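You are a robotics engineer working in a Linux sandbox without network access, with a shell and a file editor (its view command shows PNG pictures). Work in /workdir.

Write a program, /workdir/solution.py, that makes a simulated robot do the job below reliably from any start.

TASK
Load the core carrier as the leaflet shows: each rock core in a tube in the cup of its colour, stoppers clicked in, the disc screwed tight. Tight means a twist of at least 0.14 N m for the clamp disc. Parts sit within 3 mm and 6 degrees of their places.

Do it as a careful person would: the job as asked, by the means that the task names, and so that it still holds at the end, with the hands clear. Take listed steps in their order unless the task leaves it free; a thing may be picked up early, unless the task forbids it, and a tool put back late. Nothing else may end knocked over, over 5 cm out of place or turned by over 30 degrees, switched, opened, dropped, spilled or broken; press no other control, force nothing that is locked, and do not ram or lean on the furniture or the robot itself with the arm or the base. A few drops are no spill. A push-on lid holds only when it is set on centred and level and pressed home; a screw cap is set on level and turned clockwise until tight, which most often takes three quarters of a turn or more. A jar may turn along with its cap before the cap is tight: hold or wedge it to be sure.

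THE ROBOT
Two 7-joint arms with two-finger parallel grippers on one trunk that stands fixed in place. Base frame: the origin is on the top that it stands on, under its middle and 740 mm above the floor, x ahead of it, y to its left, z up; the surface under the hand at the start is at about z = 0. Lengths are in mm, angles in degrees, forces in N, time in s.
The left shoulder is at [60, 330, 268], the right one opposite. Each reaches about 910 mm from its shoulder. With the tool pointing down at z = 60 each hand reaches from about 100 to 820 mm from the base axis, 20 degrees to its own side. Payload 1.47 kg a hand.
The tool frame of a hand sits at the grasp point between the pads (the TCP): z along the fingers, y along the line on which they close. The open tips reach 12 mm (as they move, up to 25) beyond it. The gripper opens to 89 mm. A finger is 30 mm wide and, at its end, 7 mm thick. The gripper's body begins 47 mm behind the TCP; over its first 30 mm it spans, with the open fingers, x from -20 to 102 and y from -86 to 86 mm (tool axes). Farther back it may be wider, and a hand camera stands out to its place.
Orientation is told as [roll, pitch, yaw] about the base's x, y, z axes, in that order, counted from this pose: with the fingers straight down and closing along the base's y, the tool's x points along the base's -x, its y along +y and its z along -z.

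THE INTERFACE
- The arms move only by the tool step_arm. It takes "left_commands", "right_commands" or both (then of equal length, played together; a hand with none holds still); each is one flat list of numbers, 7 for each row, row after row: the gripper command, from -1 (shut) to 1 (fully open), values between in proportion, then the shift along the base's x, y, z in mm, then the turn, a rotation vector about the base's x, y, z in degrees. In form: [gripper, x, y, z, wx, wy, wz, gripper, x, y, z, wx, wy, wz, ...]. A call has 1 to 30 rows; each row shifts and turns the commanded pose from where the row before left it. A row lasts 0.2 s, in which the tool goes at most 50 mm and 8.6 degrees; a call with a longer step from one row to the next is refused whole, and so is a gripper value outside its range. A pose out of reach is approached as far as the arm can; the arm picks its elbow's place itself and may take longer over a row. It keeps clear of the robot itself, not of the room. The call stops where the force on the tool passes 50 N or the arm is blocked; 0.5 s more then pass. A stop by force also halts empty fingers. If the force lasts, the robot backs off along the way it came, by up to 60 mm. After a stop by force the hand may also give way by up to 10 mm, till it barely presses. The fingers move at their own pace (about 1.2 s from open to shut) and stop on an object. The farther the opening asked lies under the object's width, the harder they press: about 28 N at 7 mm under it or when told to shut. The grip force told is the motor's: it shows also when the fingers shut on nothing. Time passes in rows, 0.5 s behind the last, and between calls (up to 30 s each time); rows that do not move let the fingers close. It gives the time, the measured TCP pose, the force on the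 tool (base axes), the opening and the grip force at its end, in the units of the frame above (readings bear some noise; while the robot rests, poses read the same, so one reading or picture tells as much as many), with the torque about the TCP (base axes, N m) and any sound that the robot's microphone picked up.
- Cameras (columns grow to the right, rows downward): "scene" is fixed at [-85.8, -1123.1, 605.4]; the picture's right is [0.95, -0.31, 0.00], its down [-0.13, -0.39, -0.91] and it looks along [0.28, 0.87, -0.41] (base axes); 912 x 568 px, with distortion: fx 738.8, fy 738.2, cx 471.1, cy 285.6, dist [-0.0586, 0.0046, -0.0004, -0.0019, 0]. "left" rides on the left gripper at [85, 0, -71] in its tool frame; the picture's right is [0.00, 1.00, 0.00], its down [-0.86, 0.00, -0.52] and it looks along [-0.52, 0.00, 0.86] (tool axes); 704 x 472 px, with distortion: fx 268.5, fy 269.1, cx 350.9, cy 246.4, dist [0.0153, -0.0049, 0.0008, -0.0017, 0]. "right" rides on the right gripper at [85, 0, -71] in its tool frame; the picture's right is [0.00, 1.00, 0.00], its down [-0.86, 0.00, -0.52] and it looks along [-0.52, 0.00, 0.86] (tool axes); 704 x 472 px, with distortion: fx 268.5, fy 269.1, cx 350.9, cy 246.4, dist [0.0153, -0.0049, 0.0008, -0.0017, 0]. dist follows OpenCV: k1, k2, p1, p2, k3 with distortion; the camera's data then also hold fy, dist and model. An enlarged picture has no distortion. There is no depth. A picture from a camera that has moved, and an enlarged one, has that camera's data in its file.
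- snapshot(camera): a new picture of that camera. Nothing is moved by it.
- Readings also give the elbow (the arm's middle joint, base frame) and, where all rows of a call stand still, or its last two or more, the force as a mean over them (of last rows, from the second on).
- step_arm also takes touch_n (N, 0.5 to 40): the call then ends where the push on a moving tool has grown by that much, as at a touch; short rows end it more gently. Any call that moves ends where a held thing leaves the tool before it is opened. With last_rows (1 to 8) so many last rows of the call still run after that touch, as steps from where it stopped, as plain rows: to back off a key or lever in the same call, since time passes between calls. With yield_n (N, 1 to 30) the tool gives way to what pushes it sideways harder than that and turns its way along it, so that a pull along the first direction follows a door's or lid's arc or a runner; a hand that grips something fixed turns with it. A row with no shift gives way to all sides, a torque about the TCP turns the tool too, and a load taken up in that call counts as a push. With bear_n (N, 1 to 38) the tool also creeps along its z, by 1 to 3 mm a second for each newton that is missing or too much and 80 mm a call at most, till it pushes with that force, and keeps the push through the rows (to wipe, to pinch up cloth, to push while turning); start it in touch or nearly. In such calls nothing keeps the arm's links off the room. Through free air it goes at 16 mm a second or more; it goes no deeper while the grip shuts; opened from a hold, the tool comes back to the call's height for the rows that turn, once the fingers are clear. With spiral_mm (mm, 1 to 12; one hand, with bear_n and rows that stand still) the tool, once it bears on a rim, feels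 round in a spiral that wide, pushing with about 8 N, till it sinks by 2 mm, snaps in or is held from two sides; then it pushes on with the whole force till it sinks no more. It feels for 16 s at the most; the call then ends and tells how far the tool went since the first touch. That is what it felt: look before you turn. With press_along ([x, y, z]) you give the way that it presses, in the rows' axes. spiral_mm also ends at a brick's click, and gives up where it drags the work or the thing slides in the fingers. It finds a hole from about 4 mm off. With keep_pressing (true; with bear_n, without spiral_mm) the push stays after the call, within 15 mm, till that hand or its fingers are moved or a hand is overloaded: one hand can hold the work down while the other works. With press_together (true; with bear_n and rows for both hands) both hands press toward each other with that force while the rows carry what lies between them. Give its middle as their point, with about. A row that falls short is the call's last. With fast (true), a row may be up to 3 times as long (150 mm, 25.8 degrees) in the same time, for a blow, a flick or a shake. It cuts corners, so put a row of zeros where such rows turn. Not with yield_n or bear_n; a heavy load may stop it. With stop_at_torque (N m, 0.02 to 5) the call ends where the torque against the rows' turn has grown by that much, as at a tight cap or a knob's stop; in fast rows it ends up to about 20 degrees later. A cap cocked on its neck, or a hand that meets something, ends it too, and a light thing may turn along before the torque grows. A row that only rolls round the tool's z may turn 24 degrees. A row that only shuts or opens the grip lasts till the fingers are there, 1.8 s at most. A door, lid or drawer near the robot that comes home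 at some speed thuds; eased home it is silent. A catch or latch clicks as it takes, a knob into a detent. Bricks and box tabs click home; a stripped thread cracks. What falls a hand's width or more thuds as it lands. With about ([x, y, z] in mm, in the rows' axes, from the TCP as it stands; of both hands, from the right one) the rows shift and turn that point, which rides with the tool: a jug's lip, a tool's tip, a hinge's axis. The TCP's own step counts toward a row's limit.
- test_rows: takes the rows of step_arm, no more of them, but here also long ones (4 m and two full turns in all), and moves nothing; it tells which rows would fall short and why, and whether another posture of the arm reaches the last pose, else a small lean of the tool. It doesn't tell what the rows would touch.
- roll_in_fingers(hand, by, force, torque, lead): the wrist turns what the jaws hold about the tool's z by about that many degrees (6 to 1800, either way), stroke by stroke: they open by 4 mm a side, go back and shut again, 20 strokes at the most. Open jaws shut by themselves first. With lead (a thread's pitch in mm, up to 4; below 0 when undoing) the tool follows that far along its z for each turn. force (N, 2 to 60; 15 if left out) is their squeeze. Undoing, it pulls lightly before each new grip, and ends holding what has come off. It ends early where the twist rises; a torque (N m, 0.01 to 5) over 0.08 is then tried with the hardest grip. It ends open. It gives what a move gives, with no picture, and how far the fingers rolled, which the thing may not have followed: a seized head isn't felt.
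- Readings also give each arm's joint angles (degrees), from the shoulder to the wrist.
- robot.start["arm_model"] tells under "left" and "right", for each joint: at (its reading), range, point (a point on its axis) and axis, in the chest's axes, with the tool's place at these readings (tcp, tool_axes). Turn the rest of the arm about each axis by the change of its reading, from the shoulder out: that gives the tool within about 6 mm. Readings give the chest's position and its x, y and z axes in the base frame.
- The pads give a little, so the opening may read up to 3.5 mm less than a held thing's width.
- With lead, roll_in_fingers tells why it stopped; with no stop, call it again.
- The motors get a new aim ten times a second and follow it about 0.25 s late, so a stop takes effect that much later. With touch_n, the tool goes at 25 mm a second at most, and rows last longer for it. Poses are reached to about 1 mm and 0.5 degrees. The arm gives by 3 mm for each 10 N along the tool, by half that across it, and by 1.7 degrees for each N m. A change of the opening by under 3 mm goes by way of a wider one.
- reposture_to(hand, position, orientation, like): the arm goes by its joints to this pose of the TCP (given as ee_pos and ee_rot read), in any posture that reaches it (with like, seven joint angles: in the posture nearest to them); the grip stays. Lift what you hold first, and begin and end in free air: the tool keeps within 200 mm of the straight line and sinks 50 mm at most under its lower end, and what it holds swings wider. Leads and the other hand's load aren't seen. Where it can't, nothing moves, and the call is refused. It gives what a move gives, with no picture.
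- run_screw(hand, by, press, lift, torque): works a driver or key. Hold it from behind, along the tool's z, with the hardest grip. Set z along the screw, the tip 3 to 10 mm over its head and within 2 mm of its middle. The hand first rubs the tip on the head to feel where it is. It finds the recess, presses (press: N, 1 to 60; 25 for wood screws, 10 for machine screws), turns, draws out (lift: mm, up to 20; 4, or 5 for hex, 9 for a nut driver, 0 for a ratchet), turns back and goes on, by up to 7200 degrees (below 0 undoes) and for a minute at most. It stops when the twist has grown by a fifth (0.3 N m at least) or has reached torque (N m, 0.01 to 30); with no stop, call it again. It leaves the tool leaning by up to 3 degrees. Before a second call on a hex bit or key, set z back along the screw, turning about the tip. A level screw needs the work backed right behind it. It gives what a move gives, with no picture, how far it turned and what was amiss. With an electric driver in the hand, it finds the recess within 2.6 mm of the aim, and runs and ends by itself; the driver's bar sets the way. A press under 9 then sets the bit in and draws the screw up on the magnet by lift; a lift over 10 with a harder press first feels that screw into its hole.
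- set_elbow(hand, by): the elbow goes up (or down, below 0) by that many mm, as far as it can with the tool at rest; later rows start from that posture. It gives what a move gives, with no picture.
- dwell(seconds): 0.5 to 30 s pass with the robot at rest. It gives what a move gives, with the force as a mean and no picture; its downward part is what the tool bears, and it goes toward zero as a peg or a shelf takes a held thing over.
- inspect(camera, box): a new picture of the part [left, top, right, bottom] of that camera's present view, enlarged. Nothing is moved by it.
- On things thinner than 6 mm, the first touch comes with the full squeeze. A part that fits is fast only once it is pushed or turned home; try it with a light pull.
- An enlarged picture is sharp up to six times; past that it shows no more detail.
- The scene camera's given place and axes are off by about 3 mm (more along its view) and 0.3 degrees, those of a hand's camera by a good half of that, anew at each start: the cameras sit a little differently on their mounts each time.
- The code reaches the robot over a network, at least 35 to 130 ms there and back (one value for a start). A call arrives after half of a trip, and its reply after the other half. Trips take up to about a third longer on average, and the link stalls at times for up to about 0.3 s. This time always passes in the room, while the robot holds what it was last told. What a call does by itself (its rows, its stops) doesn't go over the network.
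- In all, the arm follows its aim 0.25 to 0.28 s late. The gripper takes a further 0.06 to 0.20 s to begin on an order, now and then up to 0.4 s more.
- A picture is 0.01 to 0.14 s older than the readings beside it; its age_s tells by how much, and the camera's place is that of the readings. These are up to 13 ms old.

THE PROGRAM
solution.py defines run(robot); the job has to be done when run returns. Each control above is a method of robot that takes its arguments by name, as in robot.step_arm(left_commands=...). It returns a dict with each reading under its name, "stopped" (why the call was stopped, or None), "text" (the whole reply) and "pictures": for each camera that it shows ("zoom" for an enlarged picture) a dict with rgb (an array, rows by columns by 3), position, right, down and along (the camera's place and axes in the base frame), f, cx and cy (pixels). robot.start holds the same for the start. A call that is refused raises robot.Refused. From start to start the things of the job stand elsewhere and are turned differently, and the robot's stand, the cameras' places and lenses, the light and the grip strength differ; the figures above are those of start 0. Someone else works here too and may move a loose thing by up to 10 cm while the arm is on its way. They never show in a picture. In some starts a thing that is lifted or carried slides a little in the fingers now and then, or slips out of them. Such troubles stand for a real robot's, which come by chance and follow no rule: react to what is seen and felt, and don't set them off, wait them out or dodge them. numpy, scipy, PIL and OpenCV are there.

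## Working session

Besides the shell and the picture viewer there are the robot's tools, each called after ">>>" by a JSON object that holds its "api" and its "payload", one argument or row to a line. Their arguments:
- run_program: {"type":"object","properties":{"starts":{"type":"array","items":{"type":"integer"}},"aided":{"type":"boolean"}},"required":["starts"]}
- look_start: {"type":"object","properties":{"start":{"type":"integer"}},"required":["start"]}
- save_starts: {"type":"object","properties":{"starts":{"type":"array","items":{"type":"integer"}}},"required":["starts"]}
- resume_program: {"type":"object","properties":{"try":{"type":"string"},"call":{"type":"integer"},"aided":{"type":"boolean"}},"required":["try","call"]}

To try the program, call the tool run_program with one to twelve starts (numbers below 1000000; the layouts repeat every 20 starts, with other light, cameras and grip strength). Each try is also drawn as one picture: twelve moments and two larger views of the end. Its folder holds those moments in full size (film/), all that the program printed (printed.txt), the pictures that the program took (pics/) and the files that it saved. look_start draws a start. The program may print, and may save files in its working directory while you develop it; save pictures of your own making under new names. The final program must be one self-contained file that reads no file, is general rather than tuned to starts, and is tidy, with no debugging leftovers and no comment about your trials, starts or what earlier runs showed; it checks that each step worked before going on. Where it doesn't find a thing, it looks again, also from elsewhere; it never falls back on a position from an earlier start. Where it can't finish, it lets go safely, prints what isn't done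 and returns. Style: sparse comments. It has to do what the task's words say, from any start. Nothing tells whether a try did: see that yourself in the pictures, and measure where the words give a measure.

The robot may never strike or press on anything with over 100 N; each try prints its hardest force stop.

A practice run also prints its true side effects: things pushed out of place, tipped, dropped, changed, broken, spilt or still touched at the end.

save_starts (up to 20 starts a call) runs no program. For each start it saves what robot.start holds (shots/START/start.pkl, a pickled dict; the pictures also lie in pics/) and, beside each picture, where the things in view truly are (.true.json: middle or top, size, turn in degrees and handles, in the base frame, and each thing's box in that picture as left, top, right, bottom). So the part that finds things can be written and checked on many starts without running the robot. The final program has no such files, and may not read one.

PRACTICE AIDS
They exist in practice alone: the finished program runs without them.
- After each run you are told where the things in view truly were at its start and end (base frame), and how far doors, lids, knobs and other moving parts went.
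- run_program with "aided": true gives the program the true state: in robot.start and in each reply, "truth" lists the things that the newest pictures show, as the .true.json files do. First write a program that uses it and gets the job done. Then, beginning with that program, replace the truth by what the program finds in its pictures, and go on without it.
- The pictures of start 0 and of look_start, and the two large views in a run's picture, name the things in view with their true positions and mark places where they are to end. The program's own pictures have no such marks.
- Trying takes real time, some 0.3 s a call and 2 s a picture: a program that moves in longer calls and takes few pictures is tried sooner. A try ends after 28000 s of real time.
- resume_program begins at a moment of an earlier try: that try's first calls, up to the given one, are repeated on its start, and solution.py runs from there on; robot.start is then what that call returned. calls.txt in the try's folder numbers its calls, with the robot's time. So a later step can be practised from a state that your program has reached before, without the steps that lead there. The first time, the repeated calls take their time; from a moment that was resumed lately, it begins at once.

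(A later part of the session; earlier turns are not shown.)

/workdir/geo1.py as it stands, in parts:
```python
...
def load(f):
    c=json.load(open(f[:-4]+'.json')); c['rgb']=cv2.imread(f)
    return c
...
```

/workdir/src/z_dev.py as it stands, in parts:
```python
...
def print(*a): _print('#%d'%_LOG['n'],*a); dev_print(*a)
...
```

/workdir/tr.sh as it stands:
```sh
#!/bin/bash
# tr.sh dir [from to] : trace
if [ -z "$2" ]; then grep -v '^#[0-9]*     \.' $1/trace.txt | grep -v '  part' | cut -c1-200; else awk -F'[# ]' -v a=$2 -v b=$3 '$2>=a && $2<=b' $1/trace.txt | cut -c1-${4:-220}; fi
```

```bash
cd /workdir; python - <<'E'
import json
for d in ('055_start217','056_start217'):
    J=json.load(open(f'runs/{d}/views.json')); last=None
    for e in J:
        if e['n']<780: continue
        s=sorted((tuple(round(x) for x in t['centre']),t['tilt']) for t in e['truth'] if t['name']=='tube stopper')
        odd=[x for x in s if abs(x[0][2]-67)>1]; disc=[(tuple(round(x) for x in t['centre']),t['tilt']) for t in e['truth'] if t['name']=='clamp disc']
        if (odd,disc)!=last and (odd or disc): print(d[:3],e['n'],len(s),odd,disc); last=(odd,disc)
E
./tr.sh runs/056_start217 1096 1200 200 | grep -v "test " | grep -v "  part" | head -60
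```

```text
055 780 4 [((298, 76, 89), 0), ((382, 293, 10), 0)] [((254, -97, 12), 0)]
055 791 4 [((382, 293, 10), 0)] [((254, -97, 12), 0)]
055 807 4 [((382, 292, 10), 0)] [((254, -97, 12), 0)]
055 812 4 [((298, 24, 88), 0)] [((254, -97, 12), 0)]
055 820 4 [] [((254, -97, 12), 0)]
055 835 4 [] [((255, -97, 12), 0)]
055 845 4 [] [((262, -209, 12), 0)]
055 908 4 [] [((293, -77, 12), 0)]
055 962 4 [] [((292, -77, 12), 0)]
055 975 4 [] [((294, -75, 12), 0)]
055 1027 4 [] [((294, -76, 12), 0)]
055 1043 4 [] [((323, -80, 12), 180)]
056 1104 4 [] [((323, -80, 12), 180)]
056 1162 4 [] [((317, -72, 18), 147)]
056 1167 4 [] [((417, -192, 101), 35)]
056 1181 4 [((187, 90, 10), 0)] [((412, -184, 12), 0)]
056 1197 4 [((187, 90, 10), 0)] [((324, 49, 123), 0)]
056 1210 4 [((187, 90, 10), 0)] [((325, 50, 88), 0)]
#1097     . step_a l 1  1303.50 [293.5 563.2 300.2] [-0.1 -0.1 65. ] F [-0.2  0.7  0.3] 89.2 [ -45  -29    0  132    0   77 -160]  
#1099     . step_a r 3  1304.90 [322.4 -81.  159.7] [  0.   -0.2 -16.3] F [ 0.1 -0.6 -0.3] 89.1 [  70  -17  -26  145  -10   51 -112]  
#1100     . step_a r 1  1305.70 [322.5 -80.7 159.6] [  0.   -0.1 -16.3] F [-0.1 -0.3 -1.7] 89.1 [  70  -17  -26  145  -10   51 -112]  
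#1102     . step_a r 13  1309.10 [ 402.  -348.   291.3] [  0.3  -0.1 -25.1] F [0.6 0.5 0.3] 89.1 [  50  -38  -41  131  -24   80 -135]  
#1103     . step_a r 1  1310.00 [ 402.  -347.6  291.2] [  0.2  -0.2 -25.1] F [-0.1 -0.1 -0.1] 89.1 [  50  -38  -40  131  -24   80 -135]  
#1106     . step_a r 6  1312.20 [ 369.7 -311.1  260.9] [  0.   35.1 -20.1] F [ 0.4 -0.3  0.4] 89.1 [  69  -11  -69  116    3  100 -156]  
#1107     . step_a r 1  1313.00 [ 369.3 -309.7  260.7] [ -0.1  35.1 -20. ] F [-0.1  0.6  0.8] 89.1 [  70  -11  -69  116    3  100 -156]  
#1110     . step_a r 1  1314.20 [ 369.3 -309.8  260.7] [ -0.1  35.1 -20. ] F [-0.3  0.1  0. ] 89.1 [  70  -11  -69  116    3  100 -156]  
#1111     . repost r 0 {'hand': 'right'} 1316.50 [ 369.1 -309.5  260.7] [ -0.2  34.9 -20. ] F [0.5 0.3 0.6] 89.1 [  -1   -4   -3  116    9  101 -165]  
#1113     . step_a r 9  1319.10 [ 401.  -111.1  289.4] [-0.2  0.1 -0.1] F [ 0.3 -0.4  0.4] 89.1 [  11  -15   19  121    5   73 -152]  
#1114     . step_a r 1  1319.90 [ 401.  -110.8  290.4] [ 0.  -0.1 -0.1] F [-0.5 -0.3  0.2] 89.1 [  11  -15   19  121    5   73 -152]  
#1117     . step_a r 6  1322.10 [329.9 -99.3 260.2] [ 0.1 35.2  0.1] F [-0.9 -0.1 -0.4] 89.1 [  12    2   18  111   16   99 -153]  
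#1118     . step_a r 1  1323.00 [330.  -99.2 260.1] [ 0.1 35.3  0.1] F [ 0.3 -0.8 -0.8] 89.1 [  12    2   18  111   16   99 -153]  
#1121     . step_a r 18  1327.60 [ 294.6 -562.7  297.9] [  0.3   0.2 -65.1] F [ 0.1 -0.2  0.7] 89.1 [ -24  -30  -17  132   -8   77 -151]  
#1122     . repost r 0 {'hand': 'right'} 1328.80 [ 293.2 -563.4  300.3] [  0.2   0.1 -65. ] F [-0.8 -0.2  1.4] 89.1 [ -46  -29    0  132    0   77 -160]  
#1124     . step_a l 2  1330.00 [293.4 563.5 300. ] [-0.1 -0.1 65. ] F [0.3 0.1 0. ] 89.2 [ -45  -29    0  132    0   77 -160]  
#1125     . step_a l 1  1330.90 [293.4 563.5 300.1] [-0.1 -0.1 65. ] F [0.8 0.  0.5] 89.2 [ -45  -29    0  132    0   77 -160]  
#1127     . step_a l 10  1333.90 [400.6 349.3 289.1] [ 0.1  0.2 25.1] F [-0.2 -0.8 -0.2] 89.2 [ -25  -28   17  132    8   75 -166]  
#1128     . step_a l 1  1334.70 [400.6 349.4 289.1] [ 0.1  0.2 25.1] F [-0.4  0.6 -0.4] 89.2 [ -25  -28   17  132    8   75 -166]  
#1131     . step_a l 6  1336.90 [369.7 310.2 261.5] [-0.1 34.9 19.8] F [ 0.3  0.6 -1.3] 89.2 [ -22   -4   18  116   10  102 -166]  
#1132     . step_a l 1  1337.80 [369.6 310.2 261.3] [ 0.  34.9 19.9] F [ 0.3 -0.3 -1. ] 89.2 [ -22   -4   18  116   10  102 -166]  
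#1135     . step_a l 9  1340.70 [400.6 108.8 290.5] [-0.1  0.1 -0.1] F [ 0.6 -0.3 -0.1] 89.2 [ -10  -18   38  121   12   74 -157]  
#1136     . step_a l 1  1341.50 [400.6 109.5 290.1] [-0.2  0.1  0. ] F [-0.5  0.6  0.5] 89.2 [ -10  -18   37  121   12   74 -157]  
#1139     . step_a l 6  1343.70 [328.5 100.  260.5] [ 0.1 34.7  0.1] F [-0.8  0.3  0.3] 89.2 [  -8    1   38  111   16   98 -152]  
#1140     . step_a l 1  1344.60 [328.5 100.6 260.5] [ 0.1 34.7  0.1] F [ 0.3 -0.3 -0.1] 89.2 [  -9    1   38  111   16   98 -152]  
#1141 room [325.44  49.9    0.  ] -0.15 (array([520. ,  37.5,   0. ]), np.float64(-1.0))
#1141 FALLEN disc [323.54 -79.71  11.95] [ 0.  0. -1.] 0.77
#1141 option left disc [323.54 -79.71  23.95] -1.10 [0. 1. 0.] 89.85 False False
#1141 option left disc [323.54 -79.71  23.95] -2.60 [0. 1. 0.] 59.85 False False
#1143     . step_a l 18  1350.80 [295.7 564.5 299.3] [-0.2  0.2 64.9] F [ 0.4 -0.5  0. ] 89.2 [ -45  -29    0  132    0   77 -160]  
#1144     . repost l 0 {'hand': 'left'} 1351.70 [293.5 563.5 300. ] [-0.1  0.1 64.8] F [0.6 0.1 0.7] 89.2 [ -45  -29    0  132    0   77 -160]  
#1146 option right disc [323.54 -79.71  23.95] -3.00 [0. 1. 0.] -150.15 False True
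#1147     . step_a r 16  1355.90 [ 400.  -213.1  103. ] [ -56.3   -0.1 -149.8] F [ 0.4 -0.5 -0.5] 89.1 [-41  21  36 129  34  74 -55]  
#1148     . step_a r 1  1357.80 [ 399.8 -213.5  102.9] [ -56.3    0.1 -149.9] F [1.2 0.2 0. ] 24.1 [-41  21  36 129  34  74 -55]  
#1149     . step_a r 1  1358.60 [ 401.  -214.5  104.2] [ -55.8   -0.1 -150.4] F [-0.7 -0.1 -0.3] 24.1 [-41  20  36 129  34  73 -55]  
#1150     . step_a r 1  1359.50 [ 401.1 -214.4  104.3] [ -55.8   -0.1 -150.4] F [0.2 0.8 0.5] 24.1 [-41  20  36 129  34  73 -55]  
#1152     . step_a r 1  1360.70 [ 401.1 -214.4  104.3] [ -55.8   -0.1 -150.4] F [-0.2 -0.1  0. ] 24.1 [-41  20  36 129  34  73 -55]  
#1153 hover disc [323.88 -79.43  23.95] 0.90 disc err [1.05 0.01 0.08]
#1154     . step_a r 16 {'touch_n': 5} 1366.80 [ 348.4 -121.7   34.1] [ -56.    -0.2 -150.2] F [-0.3  0.9  0.5] 24.1 [-32  27  40 140  44  53 -58]  
#1155     . step_a r 1  1367.70 [ 349.4 -123.8   33.7] [ -55.9   -0.2 -150.2] F [0.6 0.5 0.5] 24.1 [-32  27  40 140  44  53 -59]  
#1156     . step_a r 1  1368.60 [ 349.1 -122.6   33.7] [ -56.1    0.2 -149.9] F [-0.6 -0.3  0.5] 24.1 [-32  27  40 139  44  53 -59]  
#1157     . step_a r 1  1369.40 [ 348.8 -122.6   33.6] [ -56.1    0.1 -149.9] F [-0.4  1.   0.6] 24.1 [-32  27  40 139  44  53 -59]  
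#1158 down disc [323.81 -79.    23.95] 0.90 disc err [ 1.2  -0.21  0.41]
#1159     . step_a r 8 {'touch_n': 8} 1372.00 [ 341.7 -109.1   59.6] [ -56.1    0.1 -149.9] F [ 0.1  0.5 -0.3] 24.1 [-33  22  43 141  47  56 -58]  
#1160     . step_a r 1  1373.40 [ 341.2 -109.    59.5] [ -56.1    0.1 -150.2] F [0.4 0.6 0.4] 3.9 [-33  21  44 142  47  56 -58]  
#1161     . step_a r 1  1374.20 [ 341.2 -109.    59.5] [ -56.2    0.1 -150.2] F [-0.5  0.1  0.4] 3.9 [-33  21  44 142  47  56 -58]  
#1164     . step_a r 23  1383.70 [303.9  11.6 185.7] [  56.     0.  -150.3] F [ 0.  -0.6 -0.8] 3.9 [ 36  32  49 102 -50 111  67]  
#1165     . step_a r 6  1385.60 [ 391.5 -143.9  125.9] [  56.    -0.2 -149.8] F [ 0.6 -0.4 -0.1] 3.9 [ 12  17  47 131 -57  85  62]  
#1166     . step_a r 1  1386.40 [ 391.5 -143.7  125.9] [  56.    -0.2 -149.9] F [-0.5  0.3 -0.5] 3.9 [ 12  17  47 131 -57  85  62]  
#1167 held disc 0.90 seen [-0.47 -0.    0.58] [ 0. -0.  0.] 0.92
#1168     . step_a r 1  1388.40 [ 391.5 -143.7  126. ] [  56.    -0.2 -149.9] F [-0.2  0.3 -0.8] 3.9 [ 12  17  47 131 -57  85  62]  
#1170     . step_a r 8 {'touch_n': 3} 1391.80 [ 391.5 -144.6   65.3] [  56.2    0.2 -149.8] F [ 0.1 -0.4 -1.7] 3.9 [ 14  28  44 130 -64  85  71]  
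#1171     . step_a r 6 {'touch_n': 2} 1393.70 [ 392.5 -144.9   59.7] [  56.2    0.1 -149.3] F [ 0.5 -0.1  0.8] 3.9 [ 14  29  43 130 -65  85  71]  
#1172     . step_a r 1  1394.90 [ 392.5 -144.9   59.6] [  56.1   -0.3 -149.3] F [-0.3  0.  -0.5] 13.8 [ 14  29  43 130 -65  85  71]  
#1173     . step_a r 9 {'touch_n': 4} 1397.40 [ 382.6 -129.7   30.5] [  55.7    0.2 -149.7] F [ 0.2  0.2 -1. ] 13.8 [ 18  35  41 127 -66  86  75]  
#1174     . step_a r 8 {'touch_n': 8} 1399.60 [ 370.8 -108.6   48.1] [  56.2    0.1 -149.8] F [-0.3  0.1  0.2] 13.8 [ 21  34  43 125 -63  89  74]  
#1174 STATE saved
#1176 option right disc [ 410. -175.    0.] 17.20 [ 0.  0. -1.] -150.15 True True
#1177     . step_a r 12  1403.80 [ 410.5 -174.5   96.4] [  -0.2    0.1 -149.9] F [0.2 0.2 0. ] 13.8 [-15  -5  39 145   5  38 -10]  ['heard: pop']
#1178     . step_a r 1  1405.20 [ 410.2 -174.1   96.1] [  -0.2    0.1 -149.8] F [-0.6  0.1  0.6] 46.6 [-15  -5  39 145   5  38 -10]  
```

```bash
cd /workdir && ls && wc -l src/* && md5sum final_*.py solution.py && cat build.sh
```

```text
all_truth.txt
best_dev_1.py
best_dev_2.py
best_dev_3.py
build.sh
chk.py
col1.py
e1.py
ed.py
ends.py
ex_118.py
ex_118b.py
ex_col.py
ex_cov.py
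ex_cov2.py
ex_data.py
ex_end.py
ex_reach.py
ex_skew.py
exlib.py
final_1.py
final_2.py
final_3.py
geo1.py
kin1.py
maps.py
mock.py
o1.txt
o2.txt
pics
runs
seatdata.pkl
shots
slips.py
solution.py
src
src_v1
start0
t0.py
t1.py
t10.py
t11.py
t12.py
t13.py
t14.py
t15.py
t16.py
t17.py
t18.py
t19.py
t2.py
t20.py
t21.py
t22.py
t23.py
t24.py
t25.py
t3.py
t4.py
t5.py
t6.py
t7.py
t8.py
t9.py
tr.sh
vt.py
    13 src/a_head.py
   106 src/b_geom.py
   224 src/c_arm.py
   191 src/d_shapes.py
   235 src/e_view.py
   242 src/f_find.py
   122 src/g_room.py
   277 src/h_plan.py
   610 src/i_job.py
    92 src/z_dev.py
  2112 total
85a2418acedbd085d1daf91456dea0d2  final_1.py
a1ac587fa8b3a3e29c715be85f46ff15  final_2.py
6dd576174202c5378d537db694886e31  final_3.py
f9adfb0b95fefc6c655a66a5df191450  solution.py
#!/bin/bash
# ./build.sh [final]
cd /workdir
if [ "$1" = final ]; then cat src/[a-y]_*.py | grep -v '# DEV$' > solution.py; else cat src/[a-z]_*.py > solution.py; fi
python -c "import ast;ast.parse(open('solution.py').read())" && wc -l solution.py
```

```bash
cd /workdir && cat src/h_plan.py
```

```text
# ---------------------------------------------------------------- planning

# Width between the pads, and the height up an upright part that the fingertips come down to.
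GRIPS = {TUBE: (28, 36), CORE: (20, 32), STOPPER: (29, 9), DISC: (32, 7)}


def endwise(load):
    return abs(load.axis[1]) > 0.7


def by_rim(load):
    """Whether it is the disc, pinched at its rim to be turned over."""
    return load.shape is DISC and endwise(load)


def span(load):
    return 4 if by_rim(load) else load.shape.height if endwise(load) else GRIPS[load.shape][0]


def held_by_top(part, slant, low):
    """The part in the tool frame, with the tool at this angle to its axis and the fingertips so low on it."""
    sin, cos = np.sin(np.radians(slant)), np.cos(np.radians(slant))
    axis = np.array([sin, 0, -cos])
    low += (15 - 14 * abs(sin)) * abs(sin) * (part.shape is DISC)
    return replace(part, origin=np.array([-14 * sin, 0, tip_reach(GRIPS[part.shape][0])]) - low * axis, axis=axis)


def on_pads(lean, space, opening):
    """Where a part's axis meets the pads of a tool that leans so, if their lower corner goes by space under it."""
    sin, cos = abs(np.sin(np.radians(lean))), np.cos(np.radians(lean))
    out = np.clip(15 - (space - 5.5 * cos) / (sin + 1e-6), 0, 10)
    deep = min(12, (space - (15 - out) * sin) / cos)
    return np.array([-np.sign(lean) * out, 0, tip_reach(opening) - deep]) if deep > 2.4 else None


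def held_across(part, slant, along, space):
    """A fallen part in the tool frame, taken so far along it."""
    axis = turn(Y, -slant) @ -Z
    at = on_pads(slant - np.sign(slant) * part.tilt, space, GRIPS[part.shape][0])
    return None if at is None else replace(part, origin=at - along * axis, axis=axis)


def held_by_ends(part, axis, lean, out):
    """A lying part in the tool frame, with the pads drawn back by out from whatever it lies against."""
    at = on_pads(lean, part.shape.radius - 2.4, part.shape.height) + out * turn(Y, -lean) @ X
    return replace(part, origin=at - axis * part.shape.height / 2, axis=axis, lean=lean)


def top_grips(part):
    ways = [(held_by_top(part, a, GRIPS[part.shape][1]), abs(a) / 3) for a in (0, 15, -15, 30, -30, 42, -42)]
    ways.append((held_by_top(part, 0, part.shape.height - 5), 25))
    ways += [(load.placed(out * X), cost + 30) for load, cost in ways[:5] + ways[-1:] for out in (8, -8)]
    return [(load, cost, 15 if cost < 20 else 9) for load, cost in ways]


def side_grips(part):
    """Up to a slant of 55 degrees the part can be stood up; one that is upside down is first laid on its side."""
    shape, ways = part.shape, []
    alongs = {TUBE: (34, 48, 14), CORE: (26, 37, 12), STOPPER: np.array([13, 7, 19]) + 2 * part.axis[2]}[shape]
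    for a, sign in product((15, 25, 35, 40, 45, 50, 55, 70, 90, 110, 125, 132, 140, 160, 180), (1, -1)):
        if abs(part.tilt - a) > 56:
            continue
        base = abs(a - part.tilt / 2) / 4 if a < 56 else 30 + abs(a - part.tilt) / 10
        if 56 < a < 146 and part.tilt > 135:
            base = abs(a - 128) / 4
        for (i, along), shallow in product(enumerate(alongs), (0, 1)):
            space = shape.radius - 7.3 if shallow else (part.origin + along * part.axis)[2] - 2.2
            cost = base + 8 * i + 10 * shallow + 25 * (i > 0 and shape is STOPPER)
            ways.append((held_across(part, sign * a, along, space), cost, 15 if cost < 20 else 9))
        if a in (45, 55, 70, 110, 125, 132) and abs(part.tilt - 90) < 5 and shape is not STOPPER:
            load = held_across(part, sign * a, shape.height / 2, part.middle[2] - 2.2)
            ways += [(replace(load, skew=skew), 45 + abs(skew) / 2, 9 + 0.8 * abs(skew)) for skew in (18, -18, 35, -35)
                     if load and clear_of_posts(part.turned(turn(Z, skew)).spheres(), STAND) > -3]
    return [way for way in ways if way[0]]


def end_grips(part):
    ways = [(held_by_ends(part, axis, sign * lean, sign * out), 48 + out + lean / 4, 9 + 24 * abs(part.axis[2]))
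            for lean, out, sign, axis in product((0, 20, 33, 40, 55), (0, 8), (1, -1), (Y, -Y))]
    # The arm lets the fingers come nearest to its column when they are wide open.
    return ways + [(held_by_ends(part, axis, -lean, -out), 55 + out, 89)
                   for lean, out, axis in product((27, 33), (14, 17), (Y, -Y))]


def grips(part):
    """Ways to hold a part, each with its cost and the opening to come with."""
    ways = top_grips(part) if part.tilt < 55 else []
    if not part.upright and part.shape is not DISC:
        level = abs(part.tilt - 90) < (37 if part.shape is STOPPER else 25)
        ways += side_grips(part) + (end_grips(part) if level else [])
    if part.shape is DISC and part.tilt > 165:
        ways += [(replace(part, origin=57 * Z - 2 * axis, axis=axis), 0, 20) for axis in (Y, -Y)]
    return [(load, cost, min(89, span(load) + play)) for load, cost, play in ways]


def yaws_for(load, body, first=0):
    """The tool's yaws at which it may hold the body so."""
    if abs(body.axis[2]) > 0.9:
        return first + np.arange(0, 360, 15)
    return bearing(body.axis) + np.array([-90 * load.axis[1]] if endwise(load) else [0, 180])


def rim_lift(R):
    """The move by which fingers round the disc's rim tilt it into line with themselves."""
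    return at_height(18 * R[:, 2], 27.5)


def rim_pose(load, disc, yaw):
    """The fingers aslant round the rim of an upturned disc, or holding that of a righted one lifted."""
    R = tool(yaw) @ turn(X, -56 * load.axis[1] * np.sign(disc.axis[2]))
    return disc.middle + at_height(-49.5 * R[:, 2], 15.5) - 11 * R[:, 2] + disc.upright * rim_lift(R), R


def pose_for(load, body, yaw):
    """The tool pose with this yaw that lays the load over the body."""
    def frame(axis, side):
        side = unit(side - side @ axis * axis)
        return np.column_stack([np.cross(side, axis), side, axis])

    if by_rim(load):
        return rim_pose(load, body, yaw)
    side, body = X if endwise(load) else Y, body.turned(turn(Z, load.skew)) if load.skew else body
    if endwise(load) and body.tilt < 65:  # the squeeze lays it level
        body = body.turned(turn(unit(np.cross(Z, body.axis)), 90 - body.tilt))
    R = frame(body.axis, tool(yaw) @ side) @ frame(load.axis, side).T @ turn(Y, load.lean * endwise(load))
    return body.origin - R @ load.origin, R


def raised(pose, z):
    return at_height(pose[0], z), pose[1]


def way_out(pose):
    """The hand's way up from a pose: straight, but backward from a rim, the mast's foot or a column's."""
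    p, R = pose
    post, back = np.array(min(STAND, key=lambda post: gap(post, p)))[:2], -R[:, 2] * [1, 1, 0]
    if abs(R[2, 1]) > 0.75:
        return R[:, 2] / R[2, 2]
    if gap(post, p) < 125 and (p[:2] - post) @ back[:2] > 0:
        return Z + (3.5 if post[1] else 1.3) * back
    return Z


@dataclass
class Stop:
    """A pose that a hand comes down to, with its fingers' opening and the part that they work on."""
    pose: tuple
    opening: float
    body: Body = None
    merit: float = 0.0
    colour: str = None


class Planner:
    def __init__(self, rig, room):
        self.rig, self.room = rig, room
        self.dice = np.random.default_rng()

    def merit(self, arm, pose, hand, posts):
        """How well a pose suits the arm and leaves room for the hand; None if it will not do."""
        (p, R), other = pose, self.rig.other(arm).shoulder
        wrist = p - 300 * R[:, 2]
        twist, stretch = abs(arm.twist(p, R)), gap(wrist, arm.shoulder)
        if R[2, 2] > -0.55 or twist > 168 or not 195 < stretch < 720:
            return None
        spheres = moved(hand, p, R)
        room = min(self.room.clearance(spheres, posts), clear_of_spheres(spheres[:17] + [0, 0, 100, 0], column(other)))
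        strain = np.array([(twist - 110) / 15, twist / 200, (270 - stretch) / 8, (stretch - 500) / 40,
                           (250 - gap(wrist, other)) / 6])
        return min(room, 9) - strain.clip(0).sum() if room > 1.5 else None

    def stops(self, arm, load, body, opening):
        """The ways to have the load at the body's place with room for the hand, best first."""
        posts, hand = self.room.posts(body), hand_spheres(opening)
        poses = [pose_for(load, body, yaw) for yaw in yaws_for(load, body, self.room.yaw)]
        stops = [Stop(pose, opening, body, self.merit(arm, pose, hand, posts)) for pose in poses]
        return sorted((stop for stop in stops if stop.merit is not None), key=lambda stop: -stop.merit)

    def roomy(self, arm, stop):
        """Whether the whole arm has ample room at this stop."""
        q = arm.upright_posture(*stop.pose) if stop.merit > 5 else None
        return q is not None and self.room.clearance(arm.link_spheres(q)[1:], self.room.posts()) > 30

    def walk(self, arm, q, poses, spheres, posts, margin):
        """The joint angles after these poses, or None if the arm would not pass freely."""
        others = self.rig.other(arm).spheres()
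        for p, R in poses:
            q = arm.solve(q, p, R, 5)
            if q is None:
                return None
            hand, links = moved(spheres, p, R), arm.link_spheres(q)
            if (self.room.clearance(hand, posts) < margin or self.room.clearance(links[1:], posts) < min(margin, 8)
                    or clear_of_spheres(np.vstack([hand, links]), others) < min(margin, 8)):
                return None
        return q

    def sweep(self, arm, postures):
        """At each of these postures, the arm's margins to the room, the other arm, itself and its working space."""
        posts, spheres, others = self.room.posts(), arm.laden(), self.rig.other(arm).spheres()
        for q in postures:
            p, R = arm.forward(q)[:2]
            hand, links = moved(spheres, p, R), arm.link_spheres(q)
            whole = np.vstack([hand, links[1:]])
            yield np.array([self.room.clearance(whole, posts), clear_of_spheres(whole, others),
                            clear_of_spheres(hand, links[:4]) + 20, 500 - p[2], 750 - abs(p[1]), p[0] + 80])

    def joint_route(self, arm, goal):
        """Postures in short steps to the goal, with the wrist unwound wherever there is room for that; or None."""
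        q = arm.joints
        least = next(self.sweep(arm, [q])) - 1
        for spread in np.linspace(0, 40, 300):
            first = np.clip(q + self.dice.normal(0, spread, 7), *(arm.limits + [4, -4]).T)
            corners = [q, first, np.r_[first[:4], goal[4:]], goal]
            path = [step for a, b in zip(corners, corners[1:])
                    for step in np.linspace(a, b, 8 * int(np.abs(b - a).max() / 24) + 9)[1:]]
            if all((margins > np.minimum(25, least + i)).all() for i, margins in enumerate(self.sweep(arm, path))):
                return path[7::8]
        return None

    def routes(self, arm, q, start, stop, load=None):
        """Yields ways up from start, across and down to the stop, each with its last joint angles."""
        posts, hand = self.room.posts(), hand_spheres(stop.opening)
        laden = hand if load is None else np.vstack([hand, load.spheres()])

        def at_ease(pose):
            p, R = pose
            reach = np.clip(gap(p, arm.shoulder), 340, 540)
            return at_height(arm.shoulder + reach * heading(arm.azimuth(p)), p[2]), tool(yaw_of(R))

        def lifted(pose, height):
            below = moved(laden, *pose)
            return pose[0] + max(0, height - (below[:, 2] - below[:, 3]).min()) * way_out(pose), pose[1]

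        for height, detour, curved in ((72, 0, 0), (88, 0, 0), (112, 0, 0), (112, 0, 1), (112, 1, 1), (200, 0, 1),
                                       (200, 1, 1)):
            first, last = lifted(start, height), lifted(stop.pose, height)
            corners = [first, at_ease(first), at_ease(last), last] if detour else [first, last]
            up, down = line(start, first), line(last, stop.pose, 20)
            across = [pose for a, b in zip(corners, corners[1:]) for pose in swing(arm, a, b, curved)]
            end = q
            for leg in ((up, hand, posts, -np.inf), (across, laden, posts, 8),
                        (down, hand, self.room.posts(stop.body), 1)):
                if end is not None:
                    end = self.walk(arm, end, *leg)
            if end is not None:
                yield [up, across, down], end

    def route(self, arm, stops, tries=12):
        """The first of these stops that the hand can get to, and the poses that lead over it."""
        ways = ((stop, legs) for stop in stops if arm.upright_posture(*stop.pose) is not None
                for legs, _ in self.routes(arm, arm.joints, (arm.pos, arm.R), stop, arm.load))
        return next(((stop, up + across) for stop, (up, across, down) in islice(ways, tries)
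                     if arm.in_reach([up, across, down])), None)

    def escape(self, arm):
        """A place a little higher and aside that the hand can get to when it is hemmed in; or None."""
        p, R, spheres = arm.pos, arm.R, arm.laden()
        posts, away = self.room.posts(), bearing(p - self.rig.other(arm).shoulder)
        least = min(2, self.room.clearance(moved(spheres, p, R), posts) - 0.5)
        for aside, angle in product((12, 30, 60), (0, 45, -45, 90, -90, 135, -135, 180)):
            poses = line((p, R), (p + 40 * Z + aside * heading(away + angle), R), 10)
            free = all(self.room.clearance(moved(spheres, *pose), posts) > least for pose in poses)
            if free and arm.in_reach([poses]):
                return poses[-1][0]
        return None

    def round_trip(self, arm, stop, load, onward):
        """The poses that lead over a stop, provided that the hand gets on from there with the load."""
        if arm.upright_posture(*stop.pose) is None:
            return None
        for legs, q in islice(self.routes(arm, arm.joints, (arm.pos, arm.R), stop), 3):
            if arm.in_reach(legs):
                ways = (way for goal in onward for way, _ in islice(self.routes(arm, q, stop.pose, goal, load), 3))
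                return legs[0] + legs[1] if any(arm.in_reach(legs + way) for way in islice(ways, 4)) else None
        return None
```

```bash
cd /workdir && sed -n 1,330p src/i_job.py
```

```text
# ---------------------------------------------------------------- the job

# The left hand's x, y, z, yaw and lean for looking the table over; the right hand mirrors them.
SURVEY = ((400, 350, 290, 25, 0), (370, 310, 260, 20, 35), (400, 110, 290, 0, 0), (330, 100, 260, 0, 35))
WIDER_SURVEY = ((150, 640, 230, 102, 20), (330, 520, 230, 62, 0), (400, 330, 210, 30, -10), (400, 100, 200, -10, -10))


def at_seat(part, seat):
    return part.tilt < 5 and gap(part.origin, seat.origin) < 3 and abs(part.origin[2] - seat.origin[2]) < 1.5


def landing(load, p, azimuth=0):
    """The load on the table, upright if its grip allows, raised as far as the hand needs."""
    elevation = 90 if load.axis[2] < -0.55 or by_rim(load) else 0 if load.axis[2] < 0.82 else -90
    body = resting(load.kind, p, elevation, azimuth)
    pose = max((pose_for(load, body, yaw) for yaw in yaws_for(load, body)[:2]), key=lambda pose: -pose[1][2, 2])
    spheres = moved(hand_spheres(span(load)), *pose)
    drop = max(0, (np.where(spheres[:, 3] < 6, 0.6, 4) + spheres[:, 3] - spheres[:, 2]).max())
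    return replace(body.placed(drop * Z), core=load.core), drop


class Job:
    def __init__(self, robot):
        self.rig = Rig(robot)
        self.room = Room(self.rig.arms)
        self.planner = Planner(self.rig, self.room)
        self.active, self.ready = None, False
        self.lost = self.attempts = self.setbacks = 0

    # ------------------------------------------------------------ moving

    def parking(self, arm):
        return at_height(arm.shoulder + 330 * heading(45 * arm.sign), 300), tool(65 * arm.sign)

    def unfold(self):
        """Brings both arms from wherever they start to their sides, elbows up."""
        for arm in sorted(self.rig.arms, key=lambda arm: -arm.sign * arm.pos[1]):
            arm.go(at_height(arm.pos, 360))
            arm.go(at_height(arm.shoulder + 330 * heading(arm.azimuth(arm.pos)), 360))
            self.straighten(arm, *raised(self.parking(arm), 360))
            arm.go(*self.parking(arm))

    def straighten(self, arm, p, R):
        arm.reposture(p, R, arm.upright_posture(p, R))

    def travel(self, arm, stops):
        """Moves over the best of these stops that can be reached, and returns it."""
        self.use(arm)
        found = self.planner.route(arm, stops)
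        if found is None:
            raise Trouble(f"the {arm.side} hand finds no way")
        arm.cross(found[1])
        return found[0]

    def retrace(self, arm):
        """Takes the hand back the way it came, if that is still open."""
        back, arm.trail = arm.trail[::-1], []
        poses = back and line((arm.pos, arm.R), back[0]) + back[1:]
        clear = poses and self.planner.walk(arm, arm.joints, poses, arm.laden(), self.room.posts(), 2) is not None
        if clear and arm.in_reach([poses]):
            arm.follow(poses)

    def unwind(self, arm):
        """Takes the hand to its parking place by its joints, for when no straight way leads on."""
        self.retrace(arm)
        arm.send(arm.steps(line((arm.pos, arm.R), raised((arm.pos, arm.R), max(arm.pos[2], 200)))))
        postures = self.planner.joint_route(arm, arm.upright_posture(*self.parking(arm)))
        if postures is None:
            raise Trouble(f"the {arm.side} hand is hemmed in")
        for q in postures:
            arm.reposture(*arm.forward(q)[:2], q)

    def park(self, arm):
        try:
            self.travel(arm, [Stop(self.parking(arm), arm.opening)])
        except Trouble:
            self.unwind(arm)
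        self.straighten(arm, *self.parking(arm))
        self.active = None

    def use(self, arm):
        """Makes room for this arm, and brings its elbow back on top if that has wandered."""
        if self.active not in (None, arm):
            self.park(self.active)
        self.active = arm
        if abs(arm.joints[2]) < 45 or arm.load:
            return
        p, R = raised((arm.pos, arm.R), max(arm.pos[2], 230))
        upright, up = arm.upright_posture(p, R), line((arm.pos, R), (p, R))
        q = self.planner.walk(arm, arm.joints, up, hand_spheres(89), self.room.posts(), -99)
        if upright is None or q is None:
            return
        if np.min([*self.planner.sweep(arm, np.linspace(q, upright, 12))]) > 25 and arm.in_reach([up]):
            arm.follow(up)
            self.straighten(arm, p, R)

    # ------------------------------------------------------------ looking

    def look_over(self, poses=SURVEY):
        views = []
        for arm in sorted(self.rig.arms, key=lambda arm: arm is not self.active):
            if self.room.centre is not None:
                self.travel(arm, [Stop(raised((arm.pos, arm.R), max(arm.pos[2], 160)), arm.opening)])
            arm.set_opening(89)
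            for x, y, z, yaw, lean in poses:
                pose = np.array([x, arm.sign * y, z], float), tool(arm.sign * yaw, lean)
                try:
                    if self.room.centre is None:
                        arm.follow(swing(arm, (arm.pos, arm.R), pose, True))
                    else:
                        self.travel(arm, [Stop(pose, 89)])
                except Trouble:
                    continue
                views.append((arm, arm.look()))
            if self.room.centre is None:
                arm.follow(swing(arm, (arm.pos, arm.R), self.parking(arm), True))
        return views

    def survey(self):
        room, views = self.room, []
        for poses in (SURVEY, WIDER_SURVEY):
            views += self.look_over(poses)
            plan = Plan([view for _, view in views], *FIELD)
            carrier = find_carrier(plan)
            if carrier:
                break
        else:
            raise Trouble("the carrier is not to be seen")
        room.centre, room.yaw = carrier
        room.table, room.leaflet = find_table(plan), find_leaflet(plan)
        room.update(plan.views)
        self.calibrate()
        for arm, view in views:
            view.remount(arm.mount)
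        room.parts = []
        room.update(plan.views)
        self.ready = True
        dev_parts(self)  # DEV

    def viewpoints(self, arm, at, height, twist):
        """Stops that show a point, with the wrist's twist near the given one."""
        stops, other = [], self.rig.other(arm).shoulder
        for back, turned in product((0, 40, 80, -30, 130, 190), (0, 15, -15, 30, -30, 45, -45)):
            R = tool(arm.azimuth(at) + 180 + twist + turned)
            p = at_height(at, height) + back * R[:, 0]
            round_mast = p[0] < 70 and arm.sign * p[1] < 100
            if abs(arm.twist(p, R)) < 165 and gap(p, arm.shoulder) > 245 and gap(p, other) > 175 and not round_mast:
                stops.append(Stop((p, R), 89, merit=-abs(back) - abs(turned)))
        return sorted(stops, key=lambda stop: -stop.merit)

    def views_round(self, arm, at, height, width):
        """Enlarged views of a point from three sides."""
        views = []
        for twist in (120, 0, -120):
            try:
                arm.go(*self.travel(arm, self.viewpoints(arm, at, height, twist * arm.sign)).pose)
                if arm.opening < 80:
                    arm.set_opening(89)
            except Trouble:
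                continue
            views.append(arm.look(at, width))
        return views

    def close_views(self, at, height, width):
        def effort(arm):
            reach = gap(arm.shoulder, at)
            return max(reach - 430, (430 - reach) / 2) - 100 * (arm is self.active)

        views = []
        for arm in sorted(self.rig.arms, key=effort):
            if len(views) < 2:
                views += self.views_round(arm, at, height, width)
        return views

    def calibrate(self):
        """Finds the carrier's exact place and each camera's offset from views of it from all round."""
        room, rows, seen, yaws = self.room, [], [], []
        for i, arm in enumerate(self.rig.arms):
            for view in self.views_round(arm, room.centre + 15 * Z, 145, 160):
                centre, yaw, match = fit_carrier(view, room.centre, room.yaw)
                dev_print("carrier", arm.side, centre, yaw, match)  # DEV
                if match > 0.35:
                    ray = unit(centre - view.eye)
                    weight = (np.eye(3) - 0.7 * np.outer(ray, ray)) / 0.15
                    row = np.zeros((3, 8))
                    row[:2, :2], row[:, 2 + 3 * i:5 + 3 * i] = np.eye(2), -view.hand_R
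                    rows.append(weight @ row)
                    seen.append(weight @ centre)
                    yaws.append(yaw)
        if len(rows) < 2:
            raise Trouble("the carrier could not be seen from near")
        x = np.linalg.lstsq(np.vstack([*rows, np.eye(8)[2:] / 2.5]), np.r_[np.concatenate(seen), np.zeros(6)])[0]
        room.centre, room.yaw = at_height(x, 0), float(np.mean(yaws))
        self.rig.arms[0].mount, self.rig.arms[1].mount = x[2:5], x[5:]
        dev_print("calibrated", x, room.yaw, (np.vstack(rows) @ x - np.concatenate(seen)) * 0.15)  # DEV

    def study(self, part):
        """Looks at a fallen part from near, to see exactly how it lies."""
        room = self.room
        views = self.close_views(part.middle, 115 + part.middle[2] / 2, 150 if part.shape is DISC else 120)
        found = replace(scrutinise(views, part, room.around(part)), studied=True)
        room.exchange(part, found if convincing(found) else None)
        dev_study(self, found)  # DEV
        for colour in room.open_seats(found.kind):
            if convincing(found) and at_seat(found, room.seat(found.kind, colour)):
                room.exchange(found, None)
                room.fill(colour, found)

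    def search_table(self, poses):
        room = self.room
        views = [view for _, view in self.look_over(poses)]
        if poses is SURVEY:
            room.parts = [part for part in room.parts if part.studied]
        room.update(views)
        dev_parts(self)  # DEV
        for suspect in room.suspects(views):
            if room.missing(suspect.kind) > 0:
                self.study(suspect)

    def search_carrier(self):
        room = self.room
        views = self.close_views(room.centre + 35 * Z, 190, 260)
        dev_carrier(self, views)  # DEV
        for kind in [kind for kind in SHAPES if room.missing(kind) > 0 and len(views) > 1]:
            if kind in room.open_seats(kind) and self.seated(views, room.seat(kind, kind)):
                room.filled[kind] += 1
                continue
            known = [*room.carrier(), room.plate] + [b for b in room.parts if gap(b.middle, room.centre) < 150]
            suspect = find_astray(views, resting(kind, room.centre), 84, (18, 44, 70, 96), known)
            if suspect.score > 0.17:
                self.study(suspect)

    def take_stock(self):
        """Searches for parts that have gone from their places, and studies those that have fallen."""
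        room = self.room
        for part in [part for part in room.parts if not part.studied and (part.tilt > 5 or part in room.strays())]:
            self.study(part)
        if room.lost() > self.lost or not any(part.kind in self.due() for part in room.parts):
            self.search_table(SURVEY)
            if room.lost():
                self.search_carrier()
            if room.lost():
                self.search_table(WIDER_SURVEY)
        self.lost = room.lost()

    def glance(self, arm):
        """Updates the parts round the hand from one picture."""
        self.room.update([arm.look().without(self.room.in_hand())], arm.pos[:2] - 190, arm.pos[:2] + 190)

    # ------------------------------------------------------------ picking up

    def goal(self, load, colour):
        """Where the load is let go; a core drops the rest of its way."""
        seat = self.room.seat(load.kind, colour)
        if load.shape is CORE:
            seat = seat.placed((65 - lowest(pose_for(load, seat, 0), 20)) * Z)
        return seat

    def deliveries(self, arm, load):
        """Stops that bring the load to a place of its own in the carrier, best first."""
        if load.axis[2] > (-0.98 if load.shape is DISC else -0.82):
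            return []
        stops, width = [], span(load)
        taken = [part.core for part in self.room.parts if part.core != load.core]
        for colour in [c for c in self.room.open_seats(load.kind) if c not in taken and (load.core or c) == c]:
            goal = self.goal(load, colour)
            fits = goal.origin[2] + 5 < MOUTHS[load.shape] - 1 < lowest(pose_for(load, goal, 0), width)
            if not fits and load.shape is not DISC:
                continue
            for stop in self.planner.stops(arm, load, goal, width + 10):
                stop.colour = colour
                stops.append(stop)
        return sorted(stops, key=lambda stop: -stop.merit)

    def choose(self, parts, to_carrier):
        """The arm, the grip and the stop for taking one of these parts, and the way there; or None."""
        options, delivered = [], {}
        spread = np.clip(self.setbacks - 1, 0, 6)  # grips that keep failing give way to others
        for arm, part in product(self.rig.arms, parts):
            for load, cost, opening in grips(part):
                key = (arm, part.kind, part.core, load.skew, *load.origin, *load.axis)
                stops = self.planner.stops(arm, load, part, opening)[:4]
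                if stops and key not in delivered:
                    delivered[key] = self.deliveries(arm, load) if to_carrier else []
                for stop in stops:
                    merit = stop.merit - cost + 2 * (arm is self.active) + self.planner.dice.normal(0, spread)
                    if delivered[key]:
                        onward = sorted(delivered[key], key=lambda s: gap(s.body.middle, part.middle) / 40 - s.merit)
                        options.append((merit + onward[0].merit, arm, load, stop, onward[:6]))
                    options.append((merit - 12 - 3 * landing(load, Z)[1], arm, load, stop, None))
        options.sort(key=lambda option: -option[0])
        for merit, arm, load, stop, onward in options[:80]:
            self.use(arm)
            if stop.opening > 80 > arm.opening:
                arm.set_opening(89)
            path = self.planner.round_trip(arm, stop, load, onward or islice(self.placings(arm, load, stop.body), 6))
            dev_print("option", arm.side, load.kind, stop.body.origin, round(merit, 1), load.axis, yaw_of(stop.pose[1]), bool(onward), bool(path))  # DEV
            if path:
                return arm, load, stop, path
        return None

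    def examine(self, arm, expected):
        """The part as the hand sees it from above, provided that it is as expected."""
        room = self.room
        self.glance(arm)
        known = room.near(expected, 15)
        if known is None:
            raise Trouble(f"the {expected.kind} is not where it was")
        view = arm.look(known.middle, 150 if known.shape is DISC else 110)
        if known.studied:
            part = locate([view], known, 4, room.around(known))
        else:
            part = recognise([view], known, room.around(known), 7)
        dev_part("hover", self, arm, part)  # DEV
        if not convincing(part):
            self.study(known)
            raise Trouble(f"the {expected.kind} is not as it was")
        room.exchange(known, replace(part, detail=3))
        if part.kind != expected.kind or part.axis @ expected.axis < 0.9 or gap(part.middle, expected.middle) > 10:
            raise Trouble(f"the {expected.kind} is not as it was")
        return part

    def back_off(self, arm, hover, part, why):
        """Lifts the hand from a part that it could not take, and has that part looked at anew."""
        arm.go(*hover)
        for known in self.room.parts:
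            if gap(known.middle, part.middle) < 15 and not known.core:
                known.studied = False
```

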